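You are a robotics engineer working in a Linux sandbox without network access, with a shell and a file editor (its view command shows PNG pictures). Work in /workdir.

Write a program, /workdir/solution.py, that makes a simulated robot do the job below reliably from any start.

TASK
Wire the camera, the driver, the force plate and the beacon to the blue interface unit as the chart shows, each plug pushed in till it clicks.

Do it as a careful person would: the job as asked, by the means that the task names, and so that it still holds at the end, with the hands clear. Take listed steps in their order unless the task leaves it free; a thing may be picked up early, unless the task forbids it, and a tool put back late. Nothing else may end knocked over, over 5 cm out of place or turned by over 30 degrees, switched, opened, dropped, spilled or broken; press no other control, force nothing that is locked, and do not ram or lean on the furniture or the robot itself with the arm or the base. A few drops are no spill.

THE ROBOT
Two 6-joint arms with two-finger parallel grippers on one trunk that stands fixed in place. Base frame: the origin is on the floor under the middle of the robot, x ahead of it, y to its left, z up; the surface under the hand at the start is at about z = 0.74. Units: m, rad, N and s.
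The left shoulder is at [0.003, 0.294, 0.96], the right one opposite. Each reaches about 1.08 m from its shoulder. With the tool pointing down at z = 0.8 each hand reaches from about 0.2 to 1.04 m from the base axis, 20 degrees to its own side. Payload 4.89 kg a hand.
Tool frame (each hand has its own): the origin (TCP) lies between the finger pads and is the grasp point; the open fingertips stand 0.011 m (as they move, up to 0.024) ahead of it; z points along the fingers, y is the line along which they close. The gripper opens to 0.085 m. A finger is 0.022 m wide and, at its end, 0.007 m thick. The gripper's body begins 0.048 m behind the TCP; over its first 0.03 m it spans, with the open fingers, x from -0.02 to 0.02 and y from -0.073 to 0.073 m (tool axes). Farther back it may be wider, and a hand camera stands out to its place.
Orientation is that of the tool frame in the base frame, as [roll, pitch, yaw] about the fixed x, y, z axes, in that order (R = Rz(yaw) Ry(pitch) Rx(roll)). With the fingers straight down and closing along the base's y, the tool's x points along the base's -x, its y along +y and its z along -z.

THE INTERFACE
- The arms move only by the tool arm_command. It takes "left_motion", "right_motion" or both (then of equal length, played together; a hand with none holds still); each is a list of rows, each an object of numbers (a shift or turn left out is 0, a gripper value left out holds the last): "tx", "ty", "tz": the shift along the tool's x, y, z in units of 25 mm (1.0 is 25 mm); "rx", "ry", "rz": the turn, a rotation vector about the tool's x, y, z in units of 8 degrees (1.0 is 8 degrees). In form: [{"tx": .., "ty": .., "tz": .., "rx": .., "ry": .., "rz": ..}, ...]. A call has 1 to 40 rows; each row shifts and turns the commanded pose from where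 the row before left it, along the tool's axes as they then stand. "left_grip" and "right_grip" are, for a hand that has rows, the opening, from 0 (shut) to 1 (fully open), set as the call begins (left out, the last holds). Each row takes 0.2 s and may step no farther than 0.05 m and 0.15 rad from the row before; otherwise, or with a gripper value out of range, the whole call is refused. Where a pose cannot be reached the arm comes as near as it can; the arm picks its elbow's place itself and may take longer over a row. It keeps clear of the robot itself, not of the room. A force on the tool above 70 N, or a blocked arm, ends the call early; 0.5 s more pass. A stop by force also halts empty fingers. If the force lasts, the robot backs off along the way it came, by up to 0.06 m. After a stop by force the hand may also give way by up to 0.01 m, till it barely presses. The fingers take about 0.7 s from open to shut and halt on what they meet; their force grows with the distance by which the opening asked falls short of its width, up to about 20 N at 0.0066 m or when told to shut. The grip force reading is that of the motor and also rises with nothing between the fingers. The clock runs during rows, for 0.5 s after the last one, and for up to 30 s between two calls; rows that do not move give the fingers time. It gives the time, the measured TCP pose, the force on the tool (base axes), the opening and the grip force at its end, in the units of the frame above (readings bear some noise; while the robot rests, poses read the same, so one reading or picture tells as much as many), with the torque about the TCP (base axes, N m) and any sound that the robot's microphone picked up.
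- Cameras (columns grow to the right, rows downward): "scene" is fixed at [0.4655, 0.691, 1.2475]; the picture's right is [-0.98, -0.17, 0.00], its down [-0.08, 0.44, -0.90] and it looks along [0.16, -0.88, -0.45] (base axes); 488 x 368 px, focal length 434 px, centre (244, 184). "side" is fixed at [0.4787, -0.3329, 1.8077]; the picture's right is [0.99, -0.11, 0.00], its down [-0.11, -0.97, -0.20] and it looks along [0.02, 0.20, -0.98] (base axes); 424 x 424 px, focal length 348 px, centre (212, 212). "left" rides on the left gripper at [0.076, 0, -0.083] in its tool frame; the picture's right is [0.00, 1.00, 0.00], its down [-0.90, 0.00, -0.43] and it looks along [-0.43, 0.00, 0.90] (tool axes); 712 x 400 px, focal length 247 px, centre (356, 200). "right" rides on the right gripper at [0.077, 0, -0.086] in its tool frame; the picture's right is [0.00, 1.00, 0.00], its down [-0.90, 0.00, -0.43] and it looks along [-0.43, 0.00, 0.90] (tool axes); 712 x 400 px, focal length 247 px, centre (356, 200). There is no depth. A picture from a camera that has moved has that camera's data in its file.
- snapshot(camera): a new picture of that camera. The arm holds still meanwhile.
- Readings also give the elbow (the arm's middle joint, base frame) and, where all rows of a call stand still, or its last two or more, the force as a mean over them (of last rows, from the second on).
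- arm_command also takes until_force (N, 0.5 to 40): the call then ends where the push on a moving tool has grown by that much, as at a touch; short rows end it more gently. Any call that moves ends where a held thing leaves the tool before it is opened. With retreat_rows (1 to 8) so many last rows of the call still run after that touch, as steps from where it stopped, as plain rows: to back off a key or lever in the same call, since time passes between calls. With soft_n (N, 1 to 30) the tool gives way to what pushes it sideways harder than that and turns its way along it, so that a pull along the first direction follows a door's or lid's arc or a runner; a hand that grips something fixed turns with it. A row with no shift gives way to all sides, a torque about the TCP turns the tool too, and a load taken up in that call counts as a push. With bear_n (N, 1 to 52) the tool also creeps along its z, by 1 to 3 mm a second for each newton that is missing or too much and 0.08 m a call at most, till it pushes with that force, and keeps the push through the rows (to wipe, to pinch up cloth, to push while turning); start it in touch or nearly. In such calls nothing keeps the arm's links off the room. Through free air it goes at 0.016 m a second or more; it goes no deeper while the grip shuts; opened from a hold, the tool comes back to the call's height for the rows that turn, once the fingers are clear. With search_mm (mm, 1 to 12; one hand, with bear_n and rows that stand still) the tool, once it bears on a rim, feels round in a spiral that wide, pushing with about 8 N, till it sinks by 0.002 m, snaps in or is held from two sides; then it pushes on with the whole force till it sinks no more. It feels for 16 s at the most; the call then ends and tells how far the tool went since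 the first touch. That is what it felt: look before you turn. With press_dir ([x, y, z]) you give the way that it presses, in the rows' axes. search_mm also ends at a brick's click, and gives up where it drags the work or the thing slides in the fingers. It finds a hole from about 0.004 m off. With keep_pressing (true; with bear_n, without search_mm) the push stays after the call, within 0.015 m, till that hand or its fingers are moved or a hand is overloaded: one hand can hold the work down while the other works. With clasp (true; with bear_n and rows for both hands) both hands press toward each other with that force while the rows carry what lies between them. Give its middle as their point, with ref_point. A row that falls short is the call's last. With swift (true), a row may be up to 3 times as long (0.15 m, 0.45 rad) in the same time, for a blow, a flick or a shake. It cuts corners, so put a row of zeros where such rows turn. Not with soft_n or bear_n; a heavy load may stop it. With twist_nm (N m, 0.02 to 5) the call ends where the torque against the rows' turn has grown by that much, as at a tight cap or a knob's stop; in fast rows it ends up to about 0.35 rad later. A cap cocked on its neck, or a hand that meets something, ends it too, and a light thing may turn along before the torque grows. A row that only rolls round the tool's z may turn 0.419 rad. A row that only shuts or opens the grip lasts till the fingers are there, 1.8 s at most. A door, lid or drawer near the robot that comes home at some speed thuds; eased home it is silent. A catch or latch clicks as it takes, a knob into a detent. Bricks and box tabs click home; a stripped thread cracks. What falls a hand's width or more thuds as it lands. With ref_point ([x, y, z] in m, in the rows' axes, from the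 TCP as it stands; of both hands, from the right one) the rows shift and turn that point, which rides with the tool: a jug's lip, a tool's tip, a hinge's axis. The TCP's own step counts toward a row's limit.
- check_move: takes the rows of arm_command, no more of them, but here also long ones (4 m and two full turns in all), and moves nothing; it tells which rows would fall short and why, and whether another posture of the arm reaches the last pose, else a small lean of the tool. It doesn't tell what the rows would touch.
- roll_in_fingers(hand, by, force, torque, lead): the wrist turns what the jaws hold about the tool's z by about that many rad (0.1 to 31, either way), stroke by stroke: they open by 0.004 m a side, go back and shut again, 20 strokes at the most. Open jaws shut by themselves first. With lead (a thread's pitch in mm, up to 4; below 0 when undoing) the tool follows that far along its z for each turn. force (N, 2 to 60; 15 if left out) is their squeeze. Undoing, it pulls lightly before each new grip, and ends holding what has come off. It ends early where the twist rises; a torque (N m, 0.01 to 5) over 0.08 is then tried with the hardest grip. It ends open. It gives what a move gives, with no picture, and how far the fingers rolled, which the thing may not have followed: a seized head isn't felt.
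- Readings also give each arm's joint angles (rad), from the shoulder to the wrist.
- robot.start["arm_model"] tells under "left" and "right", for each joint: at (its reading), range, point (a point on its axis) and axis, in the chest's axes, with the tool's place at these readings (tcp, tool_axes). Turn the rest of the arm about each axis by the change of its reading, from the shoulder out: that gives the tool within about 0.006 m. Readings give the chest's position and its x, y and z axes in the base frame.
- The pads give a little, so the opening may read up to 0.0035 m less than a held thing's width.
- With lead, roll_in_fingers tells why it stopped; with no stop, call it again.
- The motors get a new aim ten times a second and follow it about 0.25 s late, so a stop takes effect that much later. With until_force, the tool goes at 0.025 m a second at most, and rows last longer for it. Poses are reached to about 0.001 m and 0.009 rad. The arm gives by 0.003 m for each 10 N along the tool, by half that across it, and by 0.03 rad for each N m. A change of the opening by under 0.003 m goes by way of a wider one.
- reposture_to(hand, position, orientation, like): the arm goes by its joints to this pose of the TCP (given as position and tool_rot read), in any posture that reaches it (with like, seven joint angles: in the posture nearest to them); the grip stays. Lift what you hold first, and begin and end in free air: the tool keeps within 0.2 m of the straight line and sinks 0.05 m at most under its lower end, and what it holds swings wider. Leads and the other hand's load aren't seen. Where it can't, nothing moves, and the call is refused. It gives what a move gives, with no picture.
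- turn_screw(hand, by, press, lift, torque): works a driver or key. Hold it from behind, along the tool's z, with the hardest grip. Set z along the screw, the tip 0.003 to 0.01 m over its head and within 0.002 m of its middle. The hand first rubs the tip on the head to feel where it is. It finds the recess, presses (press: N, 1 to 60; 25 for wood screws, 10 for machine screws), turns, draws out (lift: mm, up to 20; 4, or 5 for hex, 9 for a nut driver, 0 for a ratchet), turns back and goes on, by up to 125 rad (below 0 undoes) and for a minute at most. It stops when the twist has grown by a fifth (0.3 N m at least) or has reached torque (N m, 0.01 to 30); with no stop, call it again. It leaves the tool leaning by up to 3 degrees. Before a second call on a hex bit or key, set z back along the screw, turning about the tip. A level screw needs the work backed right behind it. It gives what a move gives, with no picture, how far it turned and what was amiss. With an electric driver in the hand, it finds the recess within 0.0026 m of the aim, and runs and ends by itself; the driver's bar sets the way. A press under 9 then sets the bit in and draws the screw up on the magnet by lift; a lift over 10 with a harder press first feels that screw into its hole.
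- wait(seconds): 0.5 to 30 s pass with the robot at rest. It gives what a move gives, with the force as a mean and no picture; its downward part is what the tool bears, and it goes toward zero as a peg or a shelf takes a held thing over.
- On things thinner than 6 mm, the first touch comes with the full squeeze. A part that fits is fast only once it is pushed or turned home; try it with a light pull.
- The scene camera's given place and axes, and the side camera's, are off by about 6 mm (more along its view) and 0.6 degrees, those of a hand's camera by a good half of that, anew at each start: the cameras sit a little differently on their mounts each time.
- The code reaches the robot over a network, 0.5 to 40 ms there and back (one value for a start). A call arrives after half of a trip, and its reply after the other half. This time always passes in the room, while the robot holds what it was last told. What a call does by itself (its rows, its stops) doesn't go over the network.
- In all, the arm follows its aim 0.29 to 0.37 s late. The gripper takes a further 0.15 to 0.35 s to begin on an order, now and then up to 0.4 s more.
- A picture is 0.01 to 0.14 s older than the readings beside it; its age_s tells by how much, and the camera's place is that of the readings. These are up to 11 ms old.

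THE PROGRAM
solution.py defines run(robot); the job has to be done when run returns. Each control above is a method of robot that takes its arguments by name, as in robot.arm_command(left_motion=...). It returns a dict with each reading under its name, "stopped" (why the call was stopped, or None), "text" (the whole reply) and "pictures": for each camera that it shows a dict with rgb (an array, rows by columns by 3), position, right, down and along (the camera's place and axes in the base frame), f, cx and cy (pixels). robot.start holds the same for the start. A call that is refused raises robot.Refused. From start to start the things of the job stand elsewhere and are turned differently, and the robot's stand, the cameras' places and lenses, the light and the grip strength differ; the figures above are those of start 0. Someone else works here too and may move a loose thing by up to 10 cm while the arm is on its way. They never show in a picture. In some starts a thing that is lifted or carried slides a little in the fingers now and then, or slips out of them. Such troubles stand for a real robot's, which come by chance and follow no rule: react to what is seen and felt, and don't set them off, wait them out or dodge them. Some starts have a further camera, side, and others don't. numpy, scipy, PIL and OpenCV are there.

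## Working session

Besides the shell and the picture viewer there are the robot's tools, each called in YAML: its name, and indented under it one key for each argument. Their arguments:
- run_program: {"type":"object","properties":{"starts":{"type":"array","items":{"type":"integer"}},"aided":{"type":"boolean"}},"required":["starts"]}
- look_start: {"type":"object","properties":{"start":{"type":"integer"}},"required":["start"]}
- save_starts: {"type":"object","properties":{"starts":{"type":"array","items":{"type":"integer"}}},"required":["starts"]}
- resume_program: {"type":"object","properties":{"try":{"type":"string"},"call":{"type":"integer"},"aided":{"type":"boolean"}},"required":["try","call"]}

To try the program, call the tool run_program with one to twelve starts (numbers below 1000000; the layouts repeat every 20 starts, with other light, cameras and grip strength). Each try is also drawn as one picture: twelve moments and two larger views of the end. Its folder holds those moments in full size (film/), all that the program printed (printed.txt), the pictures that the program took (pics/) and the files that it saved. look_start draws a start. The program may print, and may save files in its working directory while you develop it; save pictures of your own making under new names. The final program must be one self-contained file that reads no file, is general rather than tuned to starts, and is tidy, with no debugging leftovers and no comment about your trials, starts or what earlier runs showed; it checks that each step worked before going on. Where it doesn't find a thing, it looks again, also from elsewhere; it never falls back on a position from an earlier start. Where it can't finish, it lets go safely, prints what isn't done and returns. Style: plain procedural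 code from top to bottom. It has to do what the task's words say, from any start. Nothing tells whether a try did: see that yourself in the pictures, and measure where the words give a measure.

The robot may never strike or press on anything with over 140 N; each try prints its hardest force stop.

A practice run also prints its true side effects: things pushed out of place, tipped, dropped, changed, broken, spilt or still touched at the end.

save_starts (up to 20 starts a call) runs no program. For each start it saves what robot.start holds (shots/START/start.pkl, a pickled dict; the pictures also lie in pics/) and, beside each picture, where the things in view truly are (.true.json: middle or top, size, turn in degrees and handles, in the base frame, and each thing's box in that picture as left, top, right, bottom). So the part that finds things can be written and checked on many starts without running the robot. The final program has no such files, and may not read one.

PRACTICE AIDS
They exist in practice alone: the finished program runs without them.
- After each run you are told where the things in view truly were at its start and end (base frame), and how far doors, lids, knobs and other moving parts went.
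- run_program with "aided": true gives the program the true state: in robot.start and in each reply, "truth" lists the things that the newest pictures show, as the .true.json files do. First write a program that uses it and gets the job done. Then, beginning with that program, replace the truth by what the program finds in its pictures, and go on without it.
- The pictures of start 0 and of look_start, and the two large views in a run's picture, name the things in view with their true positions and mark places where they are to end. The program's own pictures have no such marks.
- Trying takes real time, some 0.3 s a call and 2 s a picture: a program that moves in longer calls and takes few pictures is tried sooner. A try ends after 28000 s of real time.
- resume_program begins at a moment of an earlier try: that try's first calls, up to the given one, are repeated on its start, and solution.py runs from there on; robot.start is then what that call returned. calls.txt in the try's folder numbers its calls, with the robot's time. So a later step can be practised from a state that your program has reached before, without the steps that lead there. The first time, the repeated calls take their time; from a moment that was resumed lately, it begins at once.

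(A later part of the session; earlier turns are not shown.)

```bash
cd /workdir && ls && wc -l src/*.py dev/*.py && cat src/p0_head.py src/p1_motion.py
```

```text
dev
pics
runs
shots
solution.py
src
start0
v
   43 src/p0_head.py
  171 src/p1_motion.py
  181 src/p2_rig.py
  230 src/p4_plugs.py
  195 src/p5_pick.py
  118 src/p6_insert.py
   15 src/p8_begin.py
   15 dev/anom.py
   55 dev/ba0.py
   43 dev/base.py
   21 dev/collect.py
   13 dev/evalland.py
   35 dev/evalplugs.py
   37 dev/fitsize.py
   20 dev/geo.py
   44 dev/hooks.py
   37 dev/ld.py
   18 dev/mont.py
   11 dev/run1.py
   11 dev/show.py
   10 dev/zoom.py
 1323 total
"""Wire the camera, the driver, the force plate and the beacon to the interface unit."""
import itertools

import cv2
import numpy as np
from scipy.optimize import least_squares
from scipy.spatial.transform import Rotation

# The leads in the order of the job. Sizes are width, height and length in m. "along" is about where
# the device's socket is looked for, to the left of the unit's middle; "top" is the device's height.
LEADS = {
    "black": dict(device="camera", along=0.345, top=0.14,
                  round=False, body=(0.020, 0.015), tip=(0.0120, 0.0045, 0.009)),
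    "green": dict(device="driver", along=0.235, top=0.09,
                  round=False, body=(0.019, 0.016), tip=(0.0117, 0.0080, 0.013)),
    "white": dict(device="force plate", along=-0.235, top=0.09,
                  round=True, body=(0.016, 0.016), tip=(0.0063, 0.0063, 0.030)),
    "orange": dict(device="beacon", along=-0.345, top=0.14,
                   round=True, body=(0.015, 0.015), tip=(0.0055, 0.0055, 0.010)),
}
BODY_LENGTH = 0.032
SLEEVE_LENGTH = 0.010
CABLE_LENGTH = 0.37
CABLE_STEP = 0.002
PORT_FITS = {1: "black", 2: "black", 3: "green", 4: "white", 5: "white", 6: "orange"}
PORT_PITCH = 0.047
UNIT_WIDTH = 0.295
SOCKET_HEIGHT = 0.040
ROUGH_TABLE_Z = 0.74

SIDE = {"left": 1.0, "right": -1.0}
SHOULDER_ASIDE = 0.294
EASY_REACH = 0.88
FULL_OPENING = 0.085
PINCH_OPENING = 0.018
FINGER_REACH = 0.0238
FINGER_WIDTH = 0.022
GRASP_TILT = np.radians(8)
CRUISE_HEIGHT = 0.17
CARRY_HEIGHT = 0.065
UP = np.array([0.0, 0.0, 1.0])


# ---------------------------------------------------------------- moving

def turned(yaw, pitch=0.0, roll=0.0):
    """Axes whose x heads along yaw and rises by pitch, rolled about the heading."""
    return Rotation.from_euler("ZXY", [yaw, roll, -pitch]).as_matrix()


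def tool_axes(yaw, tilt, roll=0.0):
    """Tool axes with the fingers down, tilted toward the heading, and the camera behind them."""
    return turned(yaw, tilt, roll) @ np.diag([-1.0, 1.0, -1.0])


def wrap(angle):
    return (angle + np.pi) % (2 * np.pi) - np.pi


def compose(outer, inner):
    return outer[0] + outer[1] @ inner[0], outer[1] @ inner[1]


def inverse(pose):
    return -pose[1].T @ pose[0], pose[1].T


def tool_pose(job, hand):
    reading = job["reading"]
    return (np.array(reading[hand + "_position"], float),
            Rotation.from_euler("xyz", reading[hand + "_tool_rot"]).as_matrix())


def tool_force(job, hand):
    reading = job["reading"]
    return np.array(reading.get(hand + "_mean force", reading[hand + "_wrist_force"]), float)


def grip_width(job, hand):
    return job["reading"][hand + "_gripper_width"]


def rows_between(start, goal, shares):
    """Rows that pass the given shares (0 to 1) of the straight way between two poses."""
    turn = Rotation.from_matrix(start[1].T @ goal[1]).as_rotvec()
    rows = []
    for before, after in zip(shares, shares[1:]):
        axes = start[1] @ Rotation.from_rotvec(turn * before).as_matrix()
        step = np.r_[axes.T @ (goal[0] - start[0]) / 0.025, np.degrees(turn) / 8] * (after - before)
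        rows.append(dict(zip(("tx", "ty", "tz", "rx", "ry", "rz"), step.tolist())))
    return rows


def move(job, hand, position, axes, opening=None, pace=1.0, rest=0, **options):
    """Ease the tool straight to a pose. Tells whether it went all the way."""
    start, goal = job["aim"][hand], (np.array(position, float), axes)
    turn = Rotation.from_matrix(start[1].T @ axes)
    span = max(np.linalg.norm(goal[0] - start[0]) / 0.048, turn.magnitude() / 0.14) / pace
    count = int(np.ceil(1.9 * span + 1.5 * np.sqrt(span) + 0.9))
    if count + rest > 40:
        halfway = start[1] @ Rotation.from_rotvec(turn.as_rotvec() / 2).as_matrix()
        return (move(job, hand, (start[0] + goal[0]) / 2, halfway, opening, pace, **options)
                and move(job, hand, position, axes, None, pace, rest, **options))
    t = np.linspace(0, 1, count + 1)
    options[hand + "_motion"] = rows_between(start, goal, t ** 3 * (10 - 15 * t + 6 * t * t)) + [{}] * rest
    if opening is not None:
        options[hand + "_grip"] = float(np.clip(opening / FULL_OPENING, 0, 1))
    job["reading"] = reading = job["robot"].arm_command(**options)
    job["snaps"] += "snap" in str(reading.get("heard"))
    arrived = not reading["stopped"] and np.linalg.norm(tool_pose(job, hand)[0] - goal[0]) < 0.015
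    arrived = arrived and not any("out of reach" in key for key in reading)
    job["aim"][hand] = goal if arrived else tool_pose(job, hand)
    return arrived


def settle(job, hand, position, axes, tolerance=0.0007):
    """Go to a pose in free air and trim away what the readings show to be left."""
    if not move(job, hand, position, axes, pace=0.5):
        return False
    for _ in range(4):
        at, now = tool_pose(job, hand)
        askew = Rotation.from_matrix(now.T @ axes).magnitude() > 0.01
        if np.abs(at - position).max() < tolerance and not askew:
            break
        job["aim"][hand] = (position + np.clip(0.7 * (at - position), -0.002, 0.002), now if askew else axes)
        move(job, hand, position, axes, pace=0.3)
    return np.linalg.norm(tool_pose(job, hand)[0] - position) < 0.003


def set_grip(job, hand, opening):
    move(job, hand, *job["aim"][hand], opening, rest=5)
    return grip_width(job, hand)


def let_go(job, hand):
    """Open the fingers a little and draw them up."""
    set_grip(job, hand, min(grip_width(job, hand) + 0.010, 0.032))
    at, axes = job["aim"][hand]
    move(job, hand, at - 0.035 * axes[:, 2], axes, pace=0.5)


def travel(job, hand, position, axes, opening=None):
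    """Bring the empty hand to a pose over the top of everything on the table."""
    position = np.array(position, float)
    at, now = job["aim"][hand]
    cruise = job["origin"][2] + CRUISE_HEIGHT
    if at[2] < cruise - 0.005:
        move(job, hand, [at[0], at[1], cruise], now)
    arrived = move(job, hand, [position[0], position[1], max(position[2], cruise)], axes, opening)
    return arrived and (position[2] >= cruise or move(job, hand, position, axes))


def park(job, hand):
    position = np.array([0.50, -0.12 + 0.56 * SIDE[hand], ROUGH_TABLE_Z + 0.32])
    if np.linalg.norm(job["aim"][hand][0] - position) > 0.02:
        travel(job, hand, position, tool_axes(0, 0))


def make_room(job, hand):
    park(job, "right" if hand == "left" else "left")


# ---------------------------------------------------------------- pictures

def corrected(picture, mount):
    """A picture with its camera's pose put right by a shift and a turn on the mount."""
    u, _, vt = np.linalg.svd(np.stack([picture["right"], picture["down"], picture["along"]], axis=1))
    axes = u @ vt
    return dict(picture, place=picture["position"] + axes @ mount[:3],
                axes=axes @ Rotation.from_rotvec(mount[3:]).as_matrix())


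def look(job, hand):
    picture = job["robot"].snapshot(camera=hand)["pictures"][hand]
    picture = dict(picture, hand=hand, tool=tool_pose(job, hand), rgb=np.asarray(picture["rgb"], np.float32))
    return corrected(picture, job["mount"][hand])


def project(view, points):
    local = (np.asarray(points) - view["place"]) @ view["axes"]
    depth = np.maximum(local[..., 2:], 1e-3)
    return view["f"] * local[..., :2] / depth + [view["cx"] - 0.5, view["cy"] - 0.5]


def on_level(view, pixels, z):
    """Where the rays through the pixels meet the height z."""
    flat = (np.asarray(pixels, float) - [view["cx"] - 0.5, view["cy"] - 0.5]) / view["f"]
    rays = np.concatenate([flat, np.ones_like(flat[..., :1])], axis=-1) @ view["axes"].T
    return view["place"] + rays * (z - view["place"][2]) / np.minimum(rays[..., 2:], -1e-3)


def in_picture(view, pixels, margin=0):
    height, width = view["rgb"].shape[:2]
    return np.all((pixels >= margin) & (pixels <= [width - 1 - margin, height - 1 - margin]), axis=-1)


def sample(image, pixels, how=cv2.INTER_LINEAR):
    """The image's values at a two-dimensional array of pixels."""
    return cv2.remap(image, np.clip(pixels, -9, 9999).astype(np.float32), None, how, borderMode=cv2.BORDER_REPLICATE)


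def rig_point(job, ahead, along, height):
    """A point given from the foot of the unit's front: into the unit, to the left, and up."""
    return job["origin"] + turned(job["yaw"]) @ np.array([ahead, along, height])


def look_at(job, hand, target, distance, yaw, tilt, roll=0.0, direct=False):
    """Take a picture with the target in its middle; the angles are in degrees."""
    axes = tool_axes(job["yaw"] + np.radians(yaw), np.radians(tilt), np.radians(roll))
    place, along = job["camera"][hand]
    (move if direct else travel)(job, hand, target - axes @ (place + along * distance), axes, FULL_OPENING)
    return look(job, hand)
```

```bash
cd /workdir && cat src/p2_rig.py
```

```text
# ---------------------------------------------------------------- the sockets

def unit_foot(view):
    """The middle and the heading of the blue unit's lower front edge, or None."""
    red, green, blue = cv2.split(cv2.GaussianBlur(view["rgb"], (0, 0), 0.8))
    mask = ((blue > 1.22 * red + 3) & (blue > 0.95 * green)).astype(np.uint8)
    count, labels, stats, _ = cv2.connectedComponentsWithStats(cv2.morphologyEx(mask, cv2.MORPH_OPEN, np.ones((3, 3))))
    for label in 1 + np.argsort(-stats[1:, cv2.CC_STAT_AREA])[:6]:
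        pixels = np.argwhere(labels == label)[:, ::-1]
        if len(pixels) < 1000 or not in_picture(view, pixels, 2).all():
            continue
        points = on_level(view, pixels, ROUGH_TABLE_Z)
        yaws = np.radians(np.arange(-25, 25.1, 0.25))
        depths = (points @ turned(yaw)[:, 0] for yaw in yaws)
        yaw = yaws[np.argmax([np.exp((np.percentile(d, 0.5) - d).clip(None, 0) / 0.003).sum() for d in depths])]
        local = points @ turned(yaw)
        front = np.percentile(local[:, 0], 0.5)
        edge = local[local[:, 0] < front + 0.008, 1]
        if abs(np.ptp(edge) - UNIT_WIDTH) < 0.035:
            return turned(yaw) @ [front, (edge.min() + edge.max()) / 2, ROUGH_TABLE_Z], yaw
    return None


def find_unit(job):
    for hand, x, y, tilt in (("left", 0.52, -0.08, 25), ("left", 0.48, 0.12, 20), ("right", 0.52, -0.2, 25),
                             ("right", 0.48, -0.4, 20), ("right", 0.42, -0.1, 10), ("left", 0.56, -0.05, 35)):
        make_room(job, hand)
        travel(job, hand, [x, y, ROUGH_TABLE_Z + 0.25], tool_axes(0, np.radians(tilt)), FULL_OPENING)
        foot = unit_foot(look(job, hand))
        if foot:
            job["origin"], job["yaw"] = foot
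            return True
    return False


def face_grid(job, middle, half_width, half_height, step):
    """Points of the rig's front around a middle, laid out as one sees them from the robot."""
    columns, rows = (np.arange(-round(half / step), round(half / step) + 1) * step for half in (half_width, half_height))
    return middle - columns[None, :, None] * turned(job["yaw"])[:, 1] - rows[:, None, None] * UP


def socket_scores(job, view, grid, colour, step):
    """For each point of a face grid, the share of its surroundings that a socket and its rim explain."""
    lead = LEADS[colour]
    across, down = np.meshgrid(*(np.arange(-round(half / step), round(half / step) + 1) * step for half in (0.010, 0.008)))
    if lead["round"]:
        outside = np.hypot(across, down) - lead["tip"][0] / 2
    else:
        outside = np.maximum(abs(across) - lead["tip"][0] / 2, abs(down) - lead["tip"][1] / 2)
    shapes = [cv2.GaussianBlur(np.clip(0.5 - (outside - grown) / step, 0, 1), (0, 0), 0.0006 / step).ravel()
              for grown in (0.0006, 0.0012)]
    basis = np.linalg.qr(np.stack([np.ones(outside.size)] + shapes, axis=1))[0]
    face = sample(view["rgb"], project(view, grid), cv2.INTER_CUBIC)
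    face -= face.mean(axis=(0, 1))
    parts = [(cv2.filter2D(face, -1, column.reshape(outside.shape)) ** 2).sum(axis=2) for column in basis.T]
    total = cv2.boxFilter(face * face, -1, outside.shape[::-1], normalize=False).sum(axis=2)
    return (parts[1] + parts[2]) / (total - parts[0] + 12 * outside.size)


def spot_socket(job, view, guess, colour, reach):
    """The pixel of a socket's middle within reach of a guessed place, or None."""
    if not in_picture(view, project(view, guess), 25):
        return None
    step = 0.0003
    grid = face_grid(job, guess, reach + 0.011, reach + 0.009, step)
    scores = socket_scores(job, view, grid, colour, step)
    near = np.linalg.norm(grid - guess, axis=2) < reach
    row, column = np.unravel_index(np.argmax(scores * near), scores.shape)
    peak = scores[row - 1:row + 2, column - 1:column + 2]
    if peak[1, 1] < 0.55 or peak[1, 1] < peak.max():
        return None
    down, across = ((a - c) / (2 * (a - 2 * b + c) - 1e-9) for a, b, c in (peak[:, 1], peak[1]))
    return project(view, grid[row, column] + down * (grid[1, 0] - grid[0, 0]) + across * (grid[0, 1] - grid[0, 0]))


def spot_ports(job, view):
    """The pixels of the unit's ports by number, searched for as one evenly spaced row."""
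    step = 0.0006
    grid = face_grid(job, rig_point(job, 0, 0, SOCKET_HEIGHT), 0.19, 0.04, step)
    scores = {colour: cv2.dilate(socket_scores(job, view, grid, colour, step), np.ones((5, 5))) for colour in LEADS}
    columns = grid.shape[1] // 2 + np.arange(-60, 61)
    best, guesses = 0, {}
    for pitch in PORT_PITCH / step * np.arange(0.85, 1.15, 0.005):
        shifts = {port: round((port - 3.5) * pitch) for port in PORT_FITS}
        total = sum(scores[colour][:, columns + shifts[port]] for port, colour in PORT_FITS.items())
        row, column = np.unravel_index(total.argmax(), total.shape)
        if total[row, column] > best:
            best = total[row, column]
            guesses = {port: grid[row, columns[column] + shift] for port, shift in shifts.items()}
    found = {port: spot_socket(job, view, guess, PORT_FITS[port], 0.004) for port, guess in guesses.items()}
    found = {port: pixel for port, pixel in found.items() if pixel is not None}
    return found if len(found) >= 4 else {}


def socket_place(job, name):
    return rig_point(job, *job["sockets"][name])


def home_pose(job, socket, back=0.0):
    """The pose of a plug that sits in a socket, or stands so far back from that."""
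    axes = turned(job["yaw"])
    return socket_place(job, socket) - (BODY_LENGTH / 2 + back) * axes[:, 0], axes


def adjust(job):
    """Fit the rig, the devices' sockets and both camera mounts to all sightings; gives the error in pixels."""
    devices = [lead["device"] for lead in LEADS.values()]
    in_row = np.array([[0, lead["along"], SOCKET_HEIGHT] for lead in LEADS.values()]).ravel()

    def misses(values):
        job["origin"], job["yaw"] = values[:3], values[3]
        job["mount"] = {"left": values[4:10], "right": values[10:16]}
        job["sockets"].update(zip(devices, values[16:].reshape(-1, 3)))
        parts = [values[4:16] * 0.25 / 0.006, (values[16:] - in_row) * 0.25 / np.tile([0.0005, 0.005, 0.0005], 4),
                 [(values[2] - ROUGH_TABLE_Z) * 0.25 / 0.005]]
        for view, found in job["sightings"]:
            places = job["origin"] + np.array([job["sockets"][name] for name in found]) @ turned(job["yaw"]).T
            pixels = project(corrected(view, job["mount"][view["hand"]]), places)
            parts.append((pixels - list(found.values())).ravel())
        return np.concatenate(parts)

    start = np.r_[job["origin"], job["yaw"], job["mount"]["left"], job["mount"]["right"],
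                  np.ravel([job["sockets"][name] for name in devices])]
    rough = least_squares(misses, start, loss="soft_l1", x_scale=0.001, max_nfev=15)
    fine = least_squares(misses, rough.x, loss="cauchy", f_scale=0.7, x_scale=0.001, max_nfev=15)
    return np.percentile(np.abs(misses(fine.x)[25:]), 80)


def measure_ports(job, hand):
    """Look at the ports from many sides, which also tells how the camera sits on the hand."""
    side = SIDE[hand]
    good = 0
    for along, distance, yaw, tilt, roll in (
            (0.02, 0.24, 0, 35, 0), (0.03, 0.19, 0, 10, 0), (0.03, 0.20, -35, 30, 0), (0.02, 0.19, 0, 50, 0),
            (0.02, 0.20, 0, 30, 30), (0.03, 0.20, 25, 30, 0), (0.02, 0.20, 0, 30, -30),
            (0.05, 0.22, -20, 40, 15), (0.05, 0.22, 15, 40, -15), (0.0, 0.21, 0, 22, 0)):
        target = rig_point(job, 0, side * along, SOCKET_HEIGHT + 0.01)
        view = look_at(job, hand, target, distance, side * yaw, tilt, side * roll, direct=good > 0)
        found = spot_ports(job, view)
        if found:
            job["sightings"].append((view, found))
            good += 1
            if good in (1, 3):
                adjust(job)
        if good == 7:
            break
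    return good >= 5 and adjust(job) < 1.0


def measure_device(job, hand, colour):
    name = LEADS[colour]["device"]
    good = 0
    for index, (yaw, tilt) in enumerate(((15, 42), (-15, 42), (0, 48), (25, 35), (-25, 35))):
        view = look_at(job, hand, socket_place(job, name) + 0.01 * UP, 0.21, yaw, tilt, direct=index > 0)
        pixel = spot_socket(job, view, socket_place(job, name), colour, 0.01 if index < 2 else 0.03)
        if pixel is not None:
            job["sightings"].append((view, {name: pixel}))
            good += 1
        if good == 2:
            return adjust(job) < 1.0
    return False


def near_hand(colour):
    return "left" if LEADS[colour]["along"] > 0 else "right"


def measure_rig(job):
    """Find all the sockets. Gives what could not be found, or None."""
    if not find_unit(job):
        return "the interface unit"
    for hand in ("left", "right"):
        make_room(job, hand)
        if not measure_ports(job, hand):
            return "the ports"
        for colour, lead in LEADS.items():
            if near_hand(colour) == hand and not measure_device(job, hand, colour):
                return "the socket of the " + lead["device"]
    return None
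```

```bash
cd /workdir && cat src/p4_plugs.py
```

```text
# ---------------------------------------------------------------- seeing the plugs
# A plug's pose is the middle of its body and its axes: x toward the tip, z up.

def in_rig(job, points):
    return (np.asarray(points) - job["origin"]) @ turned(job["yaw"])


def rig_boxes(job):
    """The lowest and highest corners, in the rig's axes, of the unit, the devices and the seated plugs."""
    boxes = [((0, -UNIT_WIDTH / 2, 0), (0.09, UNIT_WIDTH / 2, 0.072))]
    for lead in LEADS.values():
        along = job["sockets"][lead["device"]][1]
        boxes.append(((0, along - 0.04, 0), (0.08, along + 0.04, 0.068)))
        boxes.append(((0.005, along - 0.034, 0), (0.07, along + 0.034, lead["top"])))
    for socket in job["clicked"]:
        boxes.append(job["sockets"][socket] + np.array([(-BODY_LENGTH - 0.004, -0.01, -0.008), (0, 0.01, 0.008)]))
    return np.array(boxes)


def add_tints(job, view):
    """Add how much each pixel looks like each lead (0 to 1), and where neither rig nor fingers hide the table."""
    at, axes = view["tool"]
    view["open"] = np.ones(view["rgb"].shape[:2], np.float32)
    view["open"][int(project(view, at + axes @ [FINGER_WIDTH / 2, 0, FINGER_REACH])[1]) - 2:] = 0
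    for low, high in rig_boxes(job):
        corners = [rig_point(job, *corner) for corner in itertools.product(*zip(low - 0.002, high + 0.002))]
        pixels = np.clip(project(view, corners), -30000, 30000).round().astype(np.int32)
        cv2.fillConvexPoly(view["open"], cv2.convexHull(pixels), 0)
    logs = np.log(cv2.GaussianBlur(view["rgb"], (0, 0), 0.7) + 6)
    pixels = np.stack(np.meshgrid(np.arange(0, logs.shape[1], 6), np.arange(0, logs.shape[0], 6)), axis=-1)
    local = in_rig(job, on_level(view, pixels, job["origin"][2]))
    on_table = (abs(local[..., 0] + 0.15) < 0.14) & (abs(local[..., 1]) < 0.4) & in_the_open(view, pixels)
    if on_table.sum() < 100:
        on_table[:] = True
    red, light, blue = cv2.split(logs - np.median(sample(logs, pixels)[on_table], axis=0))
    warm, cool = red - light, blue - light
    tints = {"black": (1.5 * cool - light - 0.55) / 0.6,
             "green": (-warm - 0.14) / 0.4,
             "white": np.minimum(cool / 0.17, (light + 0.5) / 0.45),
             "orange": (warm - 0.04) / 0.34}
    view["tints"] = {colour: np.clip(tint, 0, 1) for colour, tint in tints.items()}
    return view


def in_the_open(view, pixels):
    return in_picture(view, pixels, 1) & (sample(view["open"], pixels) > 0.9)


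def look_at_leads(job, hand):
    return add_tints(job, look(job, hand))


def plug_parts(colour):
    """Points whose hulls are a plug's body, its cable sleeve and its metal tip."""
    lead = LEADS[colour]
    angles = np.radians(np.arange(5, 360, 10))
    circle = np.stack([np.cos(angles), np.sin(angles)], axis=1)

    def section(x, width, height, is_round):
        radius = width / 2 if is_round else 0.002
        rim = np.sign(circle) * [width / 2 - radius, height / 2 - radius] + radius * circle
        return np.c_[np.full(len(rim), x), rim]

    (width, height), end = lead["body"], BODY_LENGTH / 2
    bevel = 0.0007 if lead["round"] else 0.0013
    body = [section(side * (end - bevel + cut), width - 2 * cut, height - 2 * cut, lead["round"])
            for side in (-1, 1) for cut in (0, bevel)]
    sleeve = [section(-end - back, size, size, True) for back, size in ((0, 0.0084), (SLEEVE_LENGTH, 0.0059))]
    tip = [section(end + out, *lead["tip"][:2], lead["round"]) for out in (0, lead["tip"][2])]
    return [np.concatenate(part) for part in (body, sleeve, tip)]


def outline(view, colour, pose):
    """Points of the plug (in its own axes) on the outline of body and sleeve, and the outward normals there."""
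    hulls = []
    for part in plug_parts(colour):
        pixels = project(view, pose[0] + part @ pose[1].T)
        order = cv2.convexHull(pixels.astype(np.float32), returnPoints=False).ravel()
        order = np.r_[order, order[0]]
        sides = np.diff(pixels[order], axis=0)
        lengths = np.linalg.norm(sides, axis=1) + 1e-9
        hulls.append((part[order], pixels[order], sides[:, ::-1] * [1, -1] / lengths[:, None], np.r_[0, np.cumsum(lengths)]))
    all_points, all_normals = [], []
    for index, others in ((0, (1, 2) if colour == "white" else (1,)), (1, (0,))):
        corners, _, normals, run = hulls[index]
        stops = np.linspace(0, run[-1], 40 if index else 90, endpoint=False)
        points = np.stack([np.interp(stops, run, column) for column in corners.T], axis=1)
        pixels = project(view, pose[0] + points @ pose[1].T)
        keep = points[:, 0] > -BODY_LENGTH / 2 - SLEEVE_LENGTH + 0.001
        for other in others:
            keep &= ((pixels[:, None] - hulls[other][1][:-1]) * hulls[other][2]).sum(axis=2).max(axis=1) > 1.0
        all_points.append(points[keep])
        all_normals.append(normals[np.searchsorted(run, stops, side="right") - 1][keep])
    return np.concatenate(all_points), np.concatenate(all_normals)


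def find_edges(view, colour, pixels, normals, reach):
    """How far along each normal the lead's colour ends, and how clearly (0 to 1)."""
    offsets = np.arange(-reach - 2, reach + 2.01, 0.25)
    lines = pixels[:, None] + offsets[None, :, None] * normals[:, None]
    tint = sample(view["tints"][colour], lines)
    shade = np.dstack([sample(view["rgb"], lines), 60 * tint])
    drop = np.clip(tint[:, :-16] - tint[:, 16:], 0, 1)
    strength = np.linalg.norm(shade[:, 5:-11] - shade[:, 11:-5], axis=2) * np.minimum(drop, 0.5)
    offsets = offsets[8:-8]
    best = np.argmax(strength * np.exp(-0.5 * (offsets / reach) ** 2), axis=1)
    weights = strength ** 3 * (abs(offsets - offsets[best, None]) <= 1.5) + 1e-12
    return (weights * offsets).sum(axis=1) / weights.sum(axis=1), drop[np.arange(len(best)), best]


def shifted(pose, change):
    """A pose after a shift and a turn, both in its own axes."""
    return pose[0] + pose[1] @ change[:3], pose[1] @ Rotation.from_rotvec(change[3:]).as_matrix()


def fit_plug(view, colour, guess, spread, usable):
    """Fit a plug's outline to the picture, where blur may swell or shrink it a little.

    spread tells how far off the guess may be in its own six ways; usable picks the outline
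    points that can be seen. Gives the pose and the share of those points that lie on an edge.
    """
    change, spread = np.zeros(6), np.r_[spread, 0.2] + 1e-7
    agreement = 0.0
    for reach in (6, 4, 2, 2):
        points, normals = outline(view, colour, shifted(guess, change))
        poses = [shifted(guess, change + nudge) for nudge in np.r_[np.zeros((1, 6)), 1e-4 * np.eye(6)]]
        pixels, *nudged = [project(view, centre + points @ axes.T) for centre, axes in poses]
        seen = usable(points, pixels)
        if seen.sum() < 6 or not in_picture(view, pixels, 3).all():
            return guess, 0.0
        slopes = [((other - pixels) * normals).sum(axis=1) / 1e-4 for other in nudged]
        slopes = np.stack(slopes + [np.full(len(pixels), reach == 2)], axis=1)[seen]
        offsets, clarity = find_edges(view, colour, pixels[seen], normals[seen], reach)
        step = np.zeros(7)
        for softness in (reach, reach / 2, reach / 4):
            weights = np.minimum(2 * clarity, 1) / (1 + ((offsets - slopes @ step) / softness) ** 2) ** 2
            step = np.linalg.solve(slopes.T * weights @ slopes + np.diag(spread ** -2),
                                   slopes.T * weights @ offsets - np.r_[change, 0] / spread ** 2)
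        change = change + step[:6]
        agreement = np.mean((abs(offsets - slopes @ step) < 1.2) & (clarity > 0.25))
    return shifted(guess, change), agreement


def cable_arc(job, view, colour, start, yaw):
    """The arc from a point along a heading that best follows a cable, and how well it does (0 to 1)."""
    run = np.arange(0, 0.06, CABLE_STEP)
    yaws = yaw + np.array([kink + bend * run for kink in np.arange(-0.3, 0.31, 0.06) for bend in np.arange(-30, 31, 2)])
    steps = CABLE_STEP * np.stack([np.cos(yaws), np.sin(yaws), np.full_like(yaws, -0.15)], axis=-1)
    paths = start + np.cumsum(steps, axis=1)
    paths[..., 2] = np.maximum(paths[..., 2], job["origin"][2] + 0.003)
    seen = in_the_open(view, project(view, paths))
    aside = 3 * np.cross(steps, UP)
    middle, left, right = (sample(view["tints"][colour], project(view, paths + way * aside)) for way in (0, 1, -1))
    ridge = np.tanh(np.maximum(3 * middle - 1.5 * (left + right), 0))
    scores = (ridge * seen).sum(axis=1) / np.maximum(seen.sum(axis=1), 16)
    return paths[scores.argmax()], scores.max()


def trace_cable(job, plug):
    """Points along a lying plug's cable, for as far as it is clearly seen."""
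    path = plug["cable"][:18]
    for _ in range(5):
        way = path[-1] - path[-2]
        arc, score = cable_arc(job, plug["view"], plug["colour"], path[-1], np.arctan2(way[1], way[0]))
        if score < 0.35:
            break
        path = np.concatenate([path, arc[:18]])
    return path


def in_sight(view, colour, pixels):
    """Tells for each pixel whether a lead could be seen there, with no other lead across it."""
    tints = {name: sample(tint, pixels) for name, tint in view["tints"].items()}
    return in_the_open(view, pixels) & (np.max(list(tints.values()), axis=0) - tints[colour] < 0.6)


def fit_lying(job, view, colour, guess):
    """Fit a plug that lies on the table. Gives a dict with its pose, a score and the first stretch of cable."""
    pose, agreement = fit_plug(view, colour, guess, [0.01, 0.01, 0, 0, 0, 0.5],
                               lambda points, pixels: in_sight(view, colour, pixels[None])[0])
    sleeve_end = pose[0] - (BODY_LENGTH / 2 + SLEEVE_LENGTH) * pose[1][:, 0]
    cable, followed = cable_arc(job, view, colour, sleeve_end, heading(pose) + np.pi)
    inner = project(view, pose[0] + plug_parts(colour)[0] * [[[0.75, 0.6, 0.6]], [[0.3, 0.6, 0.6]]] @ pose[1].T)
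    seen = in_sight(view, colour, inner)
    filled = np.mean(sample(view["tints"][colour], inner) * seen) / max(seen.mean(), 0.7)
    return dict(colour=colour, pose=pose, score=agreement * filled * (0.3 + 0.7 * followed), cable=cable, view=view)


def heading(pose):
    return np.arctan2(pose[1][1, 0], pose[1][0, 0])


def lying_plugs(job, view, colour):
    """The plugs of one colour that the picture shows on the table, the surest first."""
    step, height = 0.001, LEADS[colour]["body"][1] / 2
    ahead, along = np.meshgrid(np.arange(-0.42, 0.06, step), np.arange(-0.66, 0.66, step))
    grid = job["origin"] + np.stack([ahead, along, np.full_like(ahead, height)], axis=-1) @ turned(job["yaw"]).T
    pixels = project(view, grid)
    steep = np.linalg.norm(grid - view["place"], axis=2) < 1.9 * (view["place"][2] - job["origin"][2])
    seen = in_the_open(view, pixels) & steep
    masks = {name: ((sample(tint, pixels) > 0.5) & seen).astype(np.uint8) for name, tint in view["tints"].items()}
    covered = cv2.dilate(sum(mask for name, mask in masks.items() if name != colour), disc(3)) > 0
    mask = masks[colour] | (cv2.dilate(masks[colour], disc(9)) & covered)
    depth = cv2.distanceTransform(cv2.copyMakeBorder(mask, 1, 1, 1, 1, cv2.BORDER_CONSTANT), cv2.DIST_L2, 5)[1:-1, 1:-1]
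    count, labels, stats, _ = cv2.connectedComponentsWithStats((depth > 5.9).astype(np.uint8))
    plugs = []
    for label in range(1, count):
        if not 25 < stats[label, cv2.CC_STAT_AREA] < 2000:
            continue
        core = grid[labels == label]
        spread, ways = np.linalg.eigh(np.cov(core.T))
        offsets = (-1, 0, 1) if spread[-1] > 0.009 ** 2 else (0,)
        fits = [fit_lying(job, view, colour, (core.mean(axis=0) + offset * np.sqrt(spread[-1]) * ways[:, -1], turned(yaw)))
                for offset in offsets for yaw in np.arctan2(ways[1, -1], ways[0, -1]) + np.radians(np.arange(0, 360, 45))]
        plugs += [fit for fit in fits if fit["score"] > 0.3]
    return distinct(plugs)


def distinct(plugs):
    kept = []
    for plug in sorted(plugs, key=lambda plug: -plug["score"]):
        if all(np.linalg.norm(plug["pose"][0] - other["pose"][0]) > 0.02 for other in kept):
            kept.append(plug)
    return kept


def disc(size):
    return cv2.getStructuringElement(cv2.MORPH_ELLIPSE, (size, size))
```

```bash
cd /workdir && cat src/p5_pick.py
```

```text
# ---------------------------------------------------------------- picking a plug up

def survey(job, colour, count, along):
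    """Look down from one place after another till so many loose plugs of a colour are found."""
    plugs = []
    for ahead, shift in ((-0.05, 0), (0.02, 0), (-0.05, 0.13), (-0.05, -0.13), (-0.13, 0), (-0.03, 0.26), (-0.03, -0.26)):
        target = rig_point(job, ahead, along + shift, 0)
        hand = choose_hand(job, colour, [target])
        view = add_tints(job, look_at(job, hand, target, 0.36, 0, 0))
        plugs = distinct(plugs + lying_plugs(job, view, colour))
        if len(plugs) >= count and plugs[count - 1]["score"] > 0.6:
            break
    return plugs[:count]


def choose_hand(job, colour, places):
    """The hand on the lead's side, unless only the other reaches the places with ease. Parks the idle hand."""
    reach = {hand: max(np.hypot(place[0], place[1] - side * SHOULDER_ASIDE) for place in places)
             for hand, side in SIDE.items()}
    hand = near_hand(colour) if reach[near_hand(colour)] < EASY_REACH else min(reach, key=reach.get)
    make_room(job, hand)
    return hand


def hand_fits(job, tool, opening):
    """Tells whether fingers, knuckles, palm and camera keep clear of the rig at a pose and above it."""
    gap = opening / 2
    layers = ((0, 0.024, 0.011, gap + 0.008), (0, 0.0, 0.012, gap + 0.014), (0, -0.015, 0.02, gap + 0.024),
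              (0, -0.03, 0.02, gap + 0.04), (0, -0.045, 0.02, 0.068), (0, -0.078, 0.042, 0.07), (0.08, -0.06, 0.03, 0.035))
    points = [(x + u * half_x, v * half_y, z) for x, z, half_x, half_y in layers
              for u in np.linspace(-1, 1, 5) for v in np.linspace(-1, 1, 9)]
    local = in_rig(job, tool[0] + np.array(points) @ tool[1].T)[:, None]
    boxes = rig_boxes(job)
    return not np.all((local > boxes[:, 0] - [0.003, 0.003, 1]) & (local < boxes[:, 1] + 0.003), axis=2).any()


def fingers_at(job, place, yaw, clearance, tilt=GRASP_TILT):
    """The tool's pose with the fingertips so far above a place on the table."""
    axes = tool_axes(yaw, tilt)
    return np.r_[place[:2], job["origin"][2] + clearance] - FINGER_REACH * axes[:, 2], axes


def leads_beside(view, place, yaw, ahead, aside, colours=tuple(LEADS)):
    """Where leads are seen in two mirrored patches left and right of a place: side by aside by ahead, per mm."""
    x, y = np.meshgrid(np.arange(*ahead, 0.001), np.arange(*aside, 0.001))
    patches = []
    for side in (1, -1):
        pixels = project(view, np.stack([x, side * y, np.zeros_like(x)], axis=-1) @ turned(yaw).T + place)
        tint = np.max([sample(view["tints"][colour], pixels) for colour in colours], axis=0)
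        patches.append((tint > 0.6) & in_the_open(view, pixels))
    return np.array(patches)


def clear_poses(job, plug, near):
    """Poses for a plug on the open table; those come first that are free of other leads and near a place."""
    others = [colour for colour in LEADS if colour != plug["colour"]]
    rated = []
    for ahead, shift in itertools.product(np.arange(-0.21, -0.1, 0.02), np.arange(-0.1, 0.11, 0.02)):
        spot = rig_point(job, ahead, np.clip(in_rig(job, near)[1] + shift, -0.38, 0.38), 0.008)
        cost = np.linalg.norm(spot - near)
        cost += 4 * leads_beside(plug["view"], spot, job["yaw"], (-0.03, 0.04), (0, 0.03), others).mean()
        rated += [(cost + 0.04 * abs(turn), (spot, turned(job["yaw"] + turn))) for turn in (0, -0.35, 0.35, -0.7, 0.7)]
    return [pose for _, pose in sorted(rated, key=lambda pair: pair[0])]


def touch_down(job, hand, place, yaw, clearance, tilt=GRASP_TILT):
    """Lower the fingers till they are so far above the table or meet something. Gives their height."""
    if not move(job, hand, *fingers_at(job, place, yaw, clearance, tilt), until_force=5):
        at, axes = tool_pose(job, hand)
        clearance = (at + FINGER_REACH * axes[:, 2] - job["origin"])[2] + 0.001
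    settle(job, hand, *fingers_at(job, place, yaw, clearance, tilt), tolerance=0.001)
    return clearance


def choose_pinch(job, plug, wanted):
    """A free stretch of cable about so far behind a plug. Gives its pose, heading for the plug, and that distance."""
    path = trace_cable(job, plug)
    rated = []
    for index in range(6, len(path) - 3, 3):
        way = path[index - 3] - path[index + 3]
        yaw = np.arctan2(way[1], way[0])
        if hand_fits(job, fingers_at(job, path[index], facing_rig(job, yaw), 0, 0), PINCH_OPENING):
            crowd = leads_beside(plug["view"], path[index], yaw, (-0.014, 0.014), (0.006, 0.019)).mean()
            rated.append((abs(index * CABLE_STEP - wanted) + 2 * crowd, index, yaw))
    if not rated:
        return None, 0.0
    _, index, yaw = min(rated)
    return (path[index], turned(yaw)), index * CABLE_STEP


def facing_rig(job, yaw):
    """The heading or its opposite, whichever points toward the rig."""
    return job["yaw"] + wrap(2 * (yaw - job["yaw"])) / 2


def stays_slack(job, colour, pose, used):
    """Tells whether a cable that leaves a pose backward, with a length used up, still reaches its seated end."""
    tail = pose[0] - 0.03 * pose[1][:, 0]
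    return all(np.linalg.norm(tail - home_pose(job, socket, 0.056)[0]) < CABLE_LENGTH - used - 0.09
               for socket, seated in job["clicked"].items() if seated == colour)


def pull_clear(job, hand, plug, socket, tries):
    """Pinch the cable behind a plug that cannot be grasped as it lies, and draw the plug into the open."""
    pinch, used = choose_pinch(job, plug, 0.02 + 0.03 * (tries % 3))
    if pinch is None:
        return
    centre, yaw = plug["pose"][0], facing_rig(job, heading(pinch))
    ahead, along, _ = in_rig(job, centre)
    near = rig_point(job, ahead - 0.06, along + np.clip(job["sockets"][socket][1] - along, -0.04, 0.04), 0.008)
    for pose in clear_poses(job, plug, near):
        turn = np.clip(wrap(heading(pose) - heading(plug["pose"])), -0.7, 0.7)
        goal = compose((pose[0], turned(turn)), (pinch[0] - centre, pinch[1]))
        pulling = (goal[0] - pinch[0]) @ pinch[1][:, 0] < 0 and np.linalg.norm(pose[0] - centre) > 0.03
        if pulling and in_rig(job, goal[0])[0] > -0.3 and stays_slack(job, plug["colour"], goal, used):
            break
    else:
        Q('   no pull goal')
        return
    Q('   pull to', (in_rig(job, pose[0])*1000).round(), round(turn,2), 'pinch', used, (in_rig(job, pinch[0])*1000).round(), '->', (in_rig(job, goal[0])*1000).round())
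    travel(job, hand, *fingers_at(job, pinch[0], yaw, 0.03, 0), PINCH_OPENING)
    if touch_down(job, hand, pinch[0], yaw, -0.003, 0) < 0.009 and 0.002 < set_grip(job, hand, 0.001) < 0.0075:
        drawn = pinch[0] + 0.5 * ((goal[0] - pinch[0]) @ pinch[1][:, 0]) * pinch[1][:, 0]
        for place, share, clearance in ((drawn, 0, 0.012), (goal[0], 1, 0.012), (goal[0], 1, 0.005)):
            tool = fingers_at(job, place, yaw + share * turn, clearance, 0)
            if hand_fits(job, tool, 0.005) and not move(job, hand, *tool, until_force=4):
                break
    let_go(job, hand)


def hover(job, hand, plug, opening):
    """Stand over a plug and look again. Gives the plug as it now lies, or None if it has been moved."""
    before = plug["pose"]
    travel(job, hand, *fingers_at(job, before[0], heading(before), 0.08), opening)
    for plug in lying_plugs(job, look_at_leads(job, hand), plug["colour"]):
        if np.linalg.norm(plug["pose"][0] - before[0]) < 0.012 and abs(wrap(heading(plug["pose"]) - heading(before))) < 0.3:
            return plug
    return None


def plan_landing(plug):
    """Tells whether a cable lies across a plug, and how far behind it the fingers find room (None for nowhere)."""
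    lead = LEADS[plug["colour"]]
    top, yaw, edge = plug["pose"][0] + 0.009 * UP, heading(plug["pose"]), lead["body"][0] / 2
    reach = (-0.07, BODY_LENGTH / 2 + lead["tip"][2] + 0.008)
    ahead = np.arange(*reach, 0.001)
    sides = leads_beside(plug["view"], top, yaw, reach, (edge + 0.002, edge + 0.011)).sum(axis=1) > 2
    others = [colour for colour in LEADS if colour != plug["colour"]]
    above = leads_beside(plug["view"], top, yaw, reach, (0, 0.004), others).sum(axis=(0, 1)) > 3
    above &= ahead < BODY_LENGTH / 2 - 0.002
    on_plug = ahead > -0.018
    if not (above[on_plug].any() or sides[:, on_plug].any(axis=1).all()):
        return False, 0.0
    taken = ahead[above | sides.any(axis=0)]
    return True, next((back for back in np.arange(0, 0.055, 0.002) if abs(taken + back).min() > 0.016), None)


def pick_up(job, hand, plug, insist):
    """Take a lying plug by its body. Gives its pose in the tool's axes, or "moved" or "hindered"."""
    lead = LEADS[plug["colour"]]
    width = lead["body"][0]
    opening = width + 0.009
    if not hand_fits(job, fingers_at(job, plug["pose"][0], heading(plug["pose"]), 0.003), opening):
        Q('   hand does not fit')
        return "hindered"
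    plug = hover(job, hand, plug, opening)
    if plug is None:
        return "moved"
    centre, forward, yaw = plug["pose"][0], plug["pose"][1][:, 0], heading(plug["pose"])
    place = centre - 0.0015 * forward
    crossed, back = plan_landing(plug)
    if crossed: Q('   crossed', back, 'view', len(LOG) - 1)
    if back is None or not hand_fits(job, fingers_at(job, place - back * forward, yaw, 0.003), opening):
        if not insist:
            return "hindered"
        back = 0.0
    move(job, hand, *fingers_at(job, place - back * forward, yaw, 0.028))
    if back > 0 and touch_down(job, hand, place - back * forward, yaw, 0.006) < 0.0075:
        move(job, hand, *fingers_at(job, place, yaw, 0.006), until_force=4)
    for clearance in (0.003, 0.006):
        if touch_down(job, hand, place, yaw, clearance) > 0.0075:
            break
        if abs(set_grip(job, hand, 0) - width) < 0.0015:
            at, axes = tool_pose(job, hand)
            held = (axes.T @ (centre - at) * [1, 0, 1], tool_axes(0, np.arcsin(-axes[2, 0])).T)
            if crossed:
                move(job, hand, at - (back + lead["tip"][2] + 0.016) * forward + 0.002 * UP, axes, until_force=3)
            return held
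        Q('   width', grip_width(job, hand))
        set_grip(job, hand, opening)
    at, axes = job["aim"][hand]
    move(job, hand, at + 0.05 * UP, axes)
    return "hindered"
```

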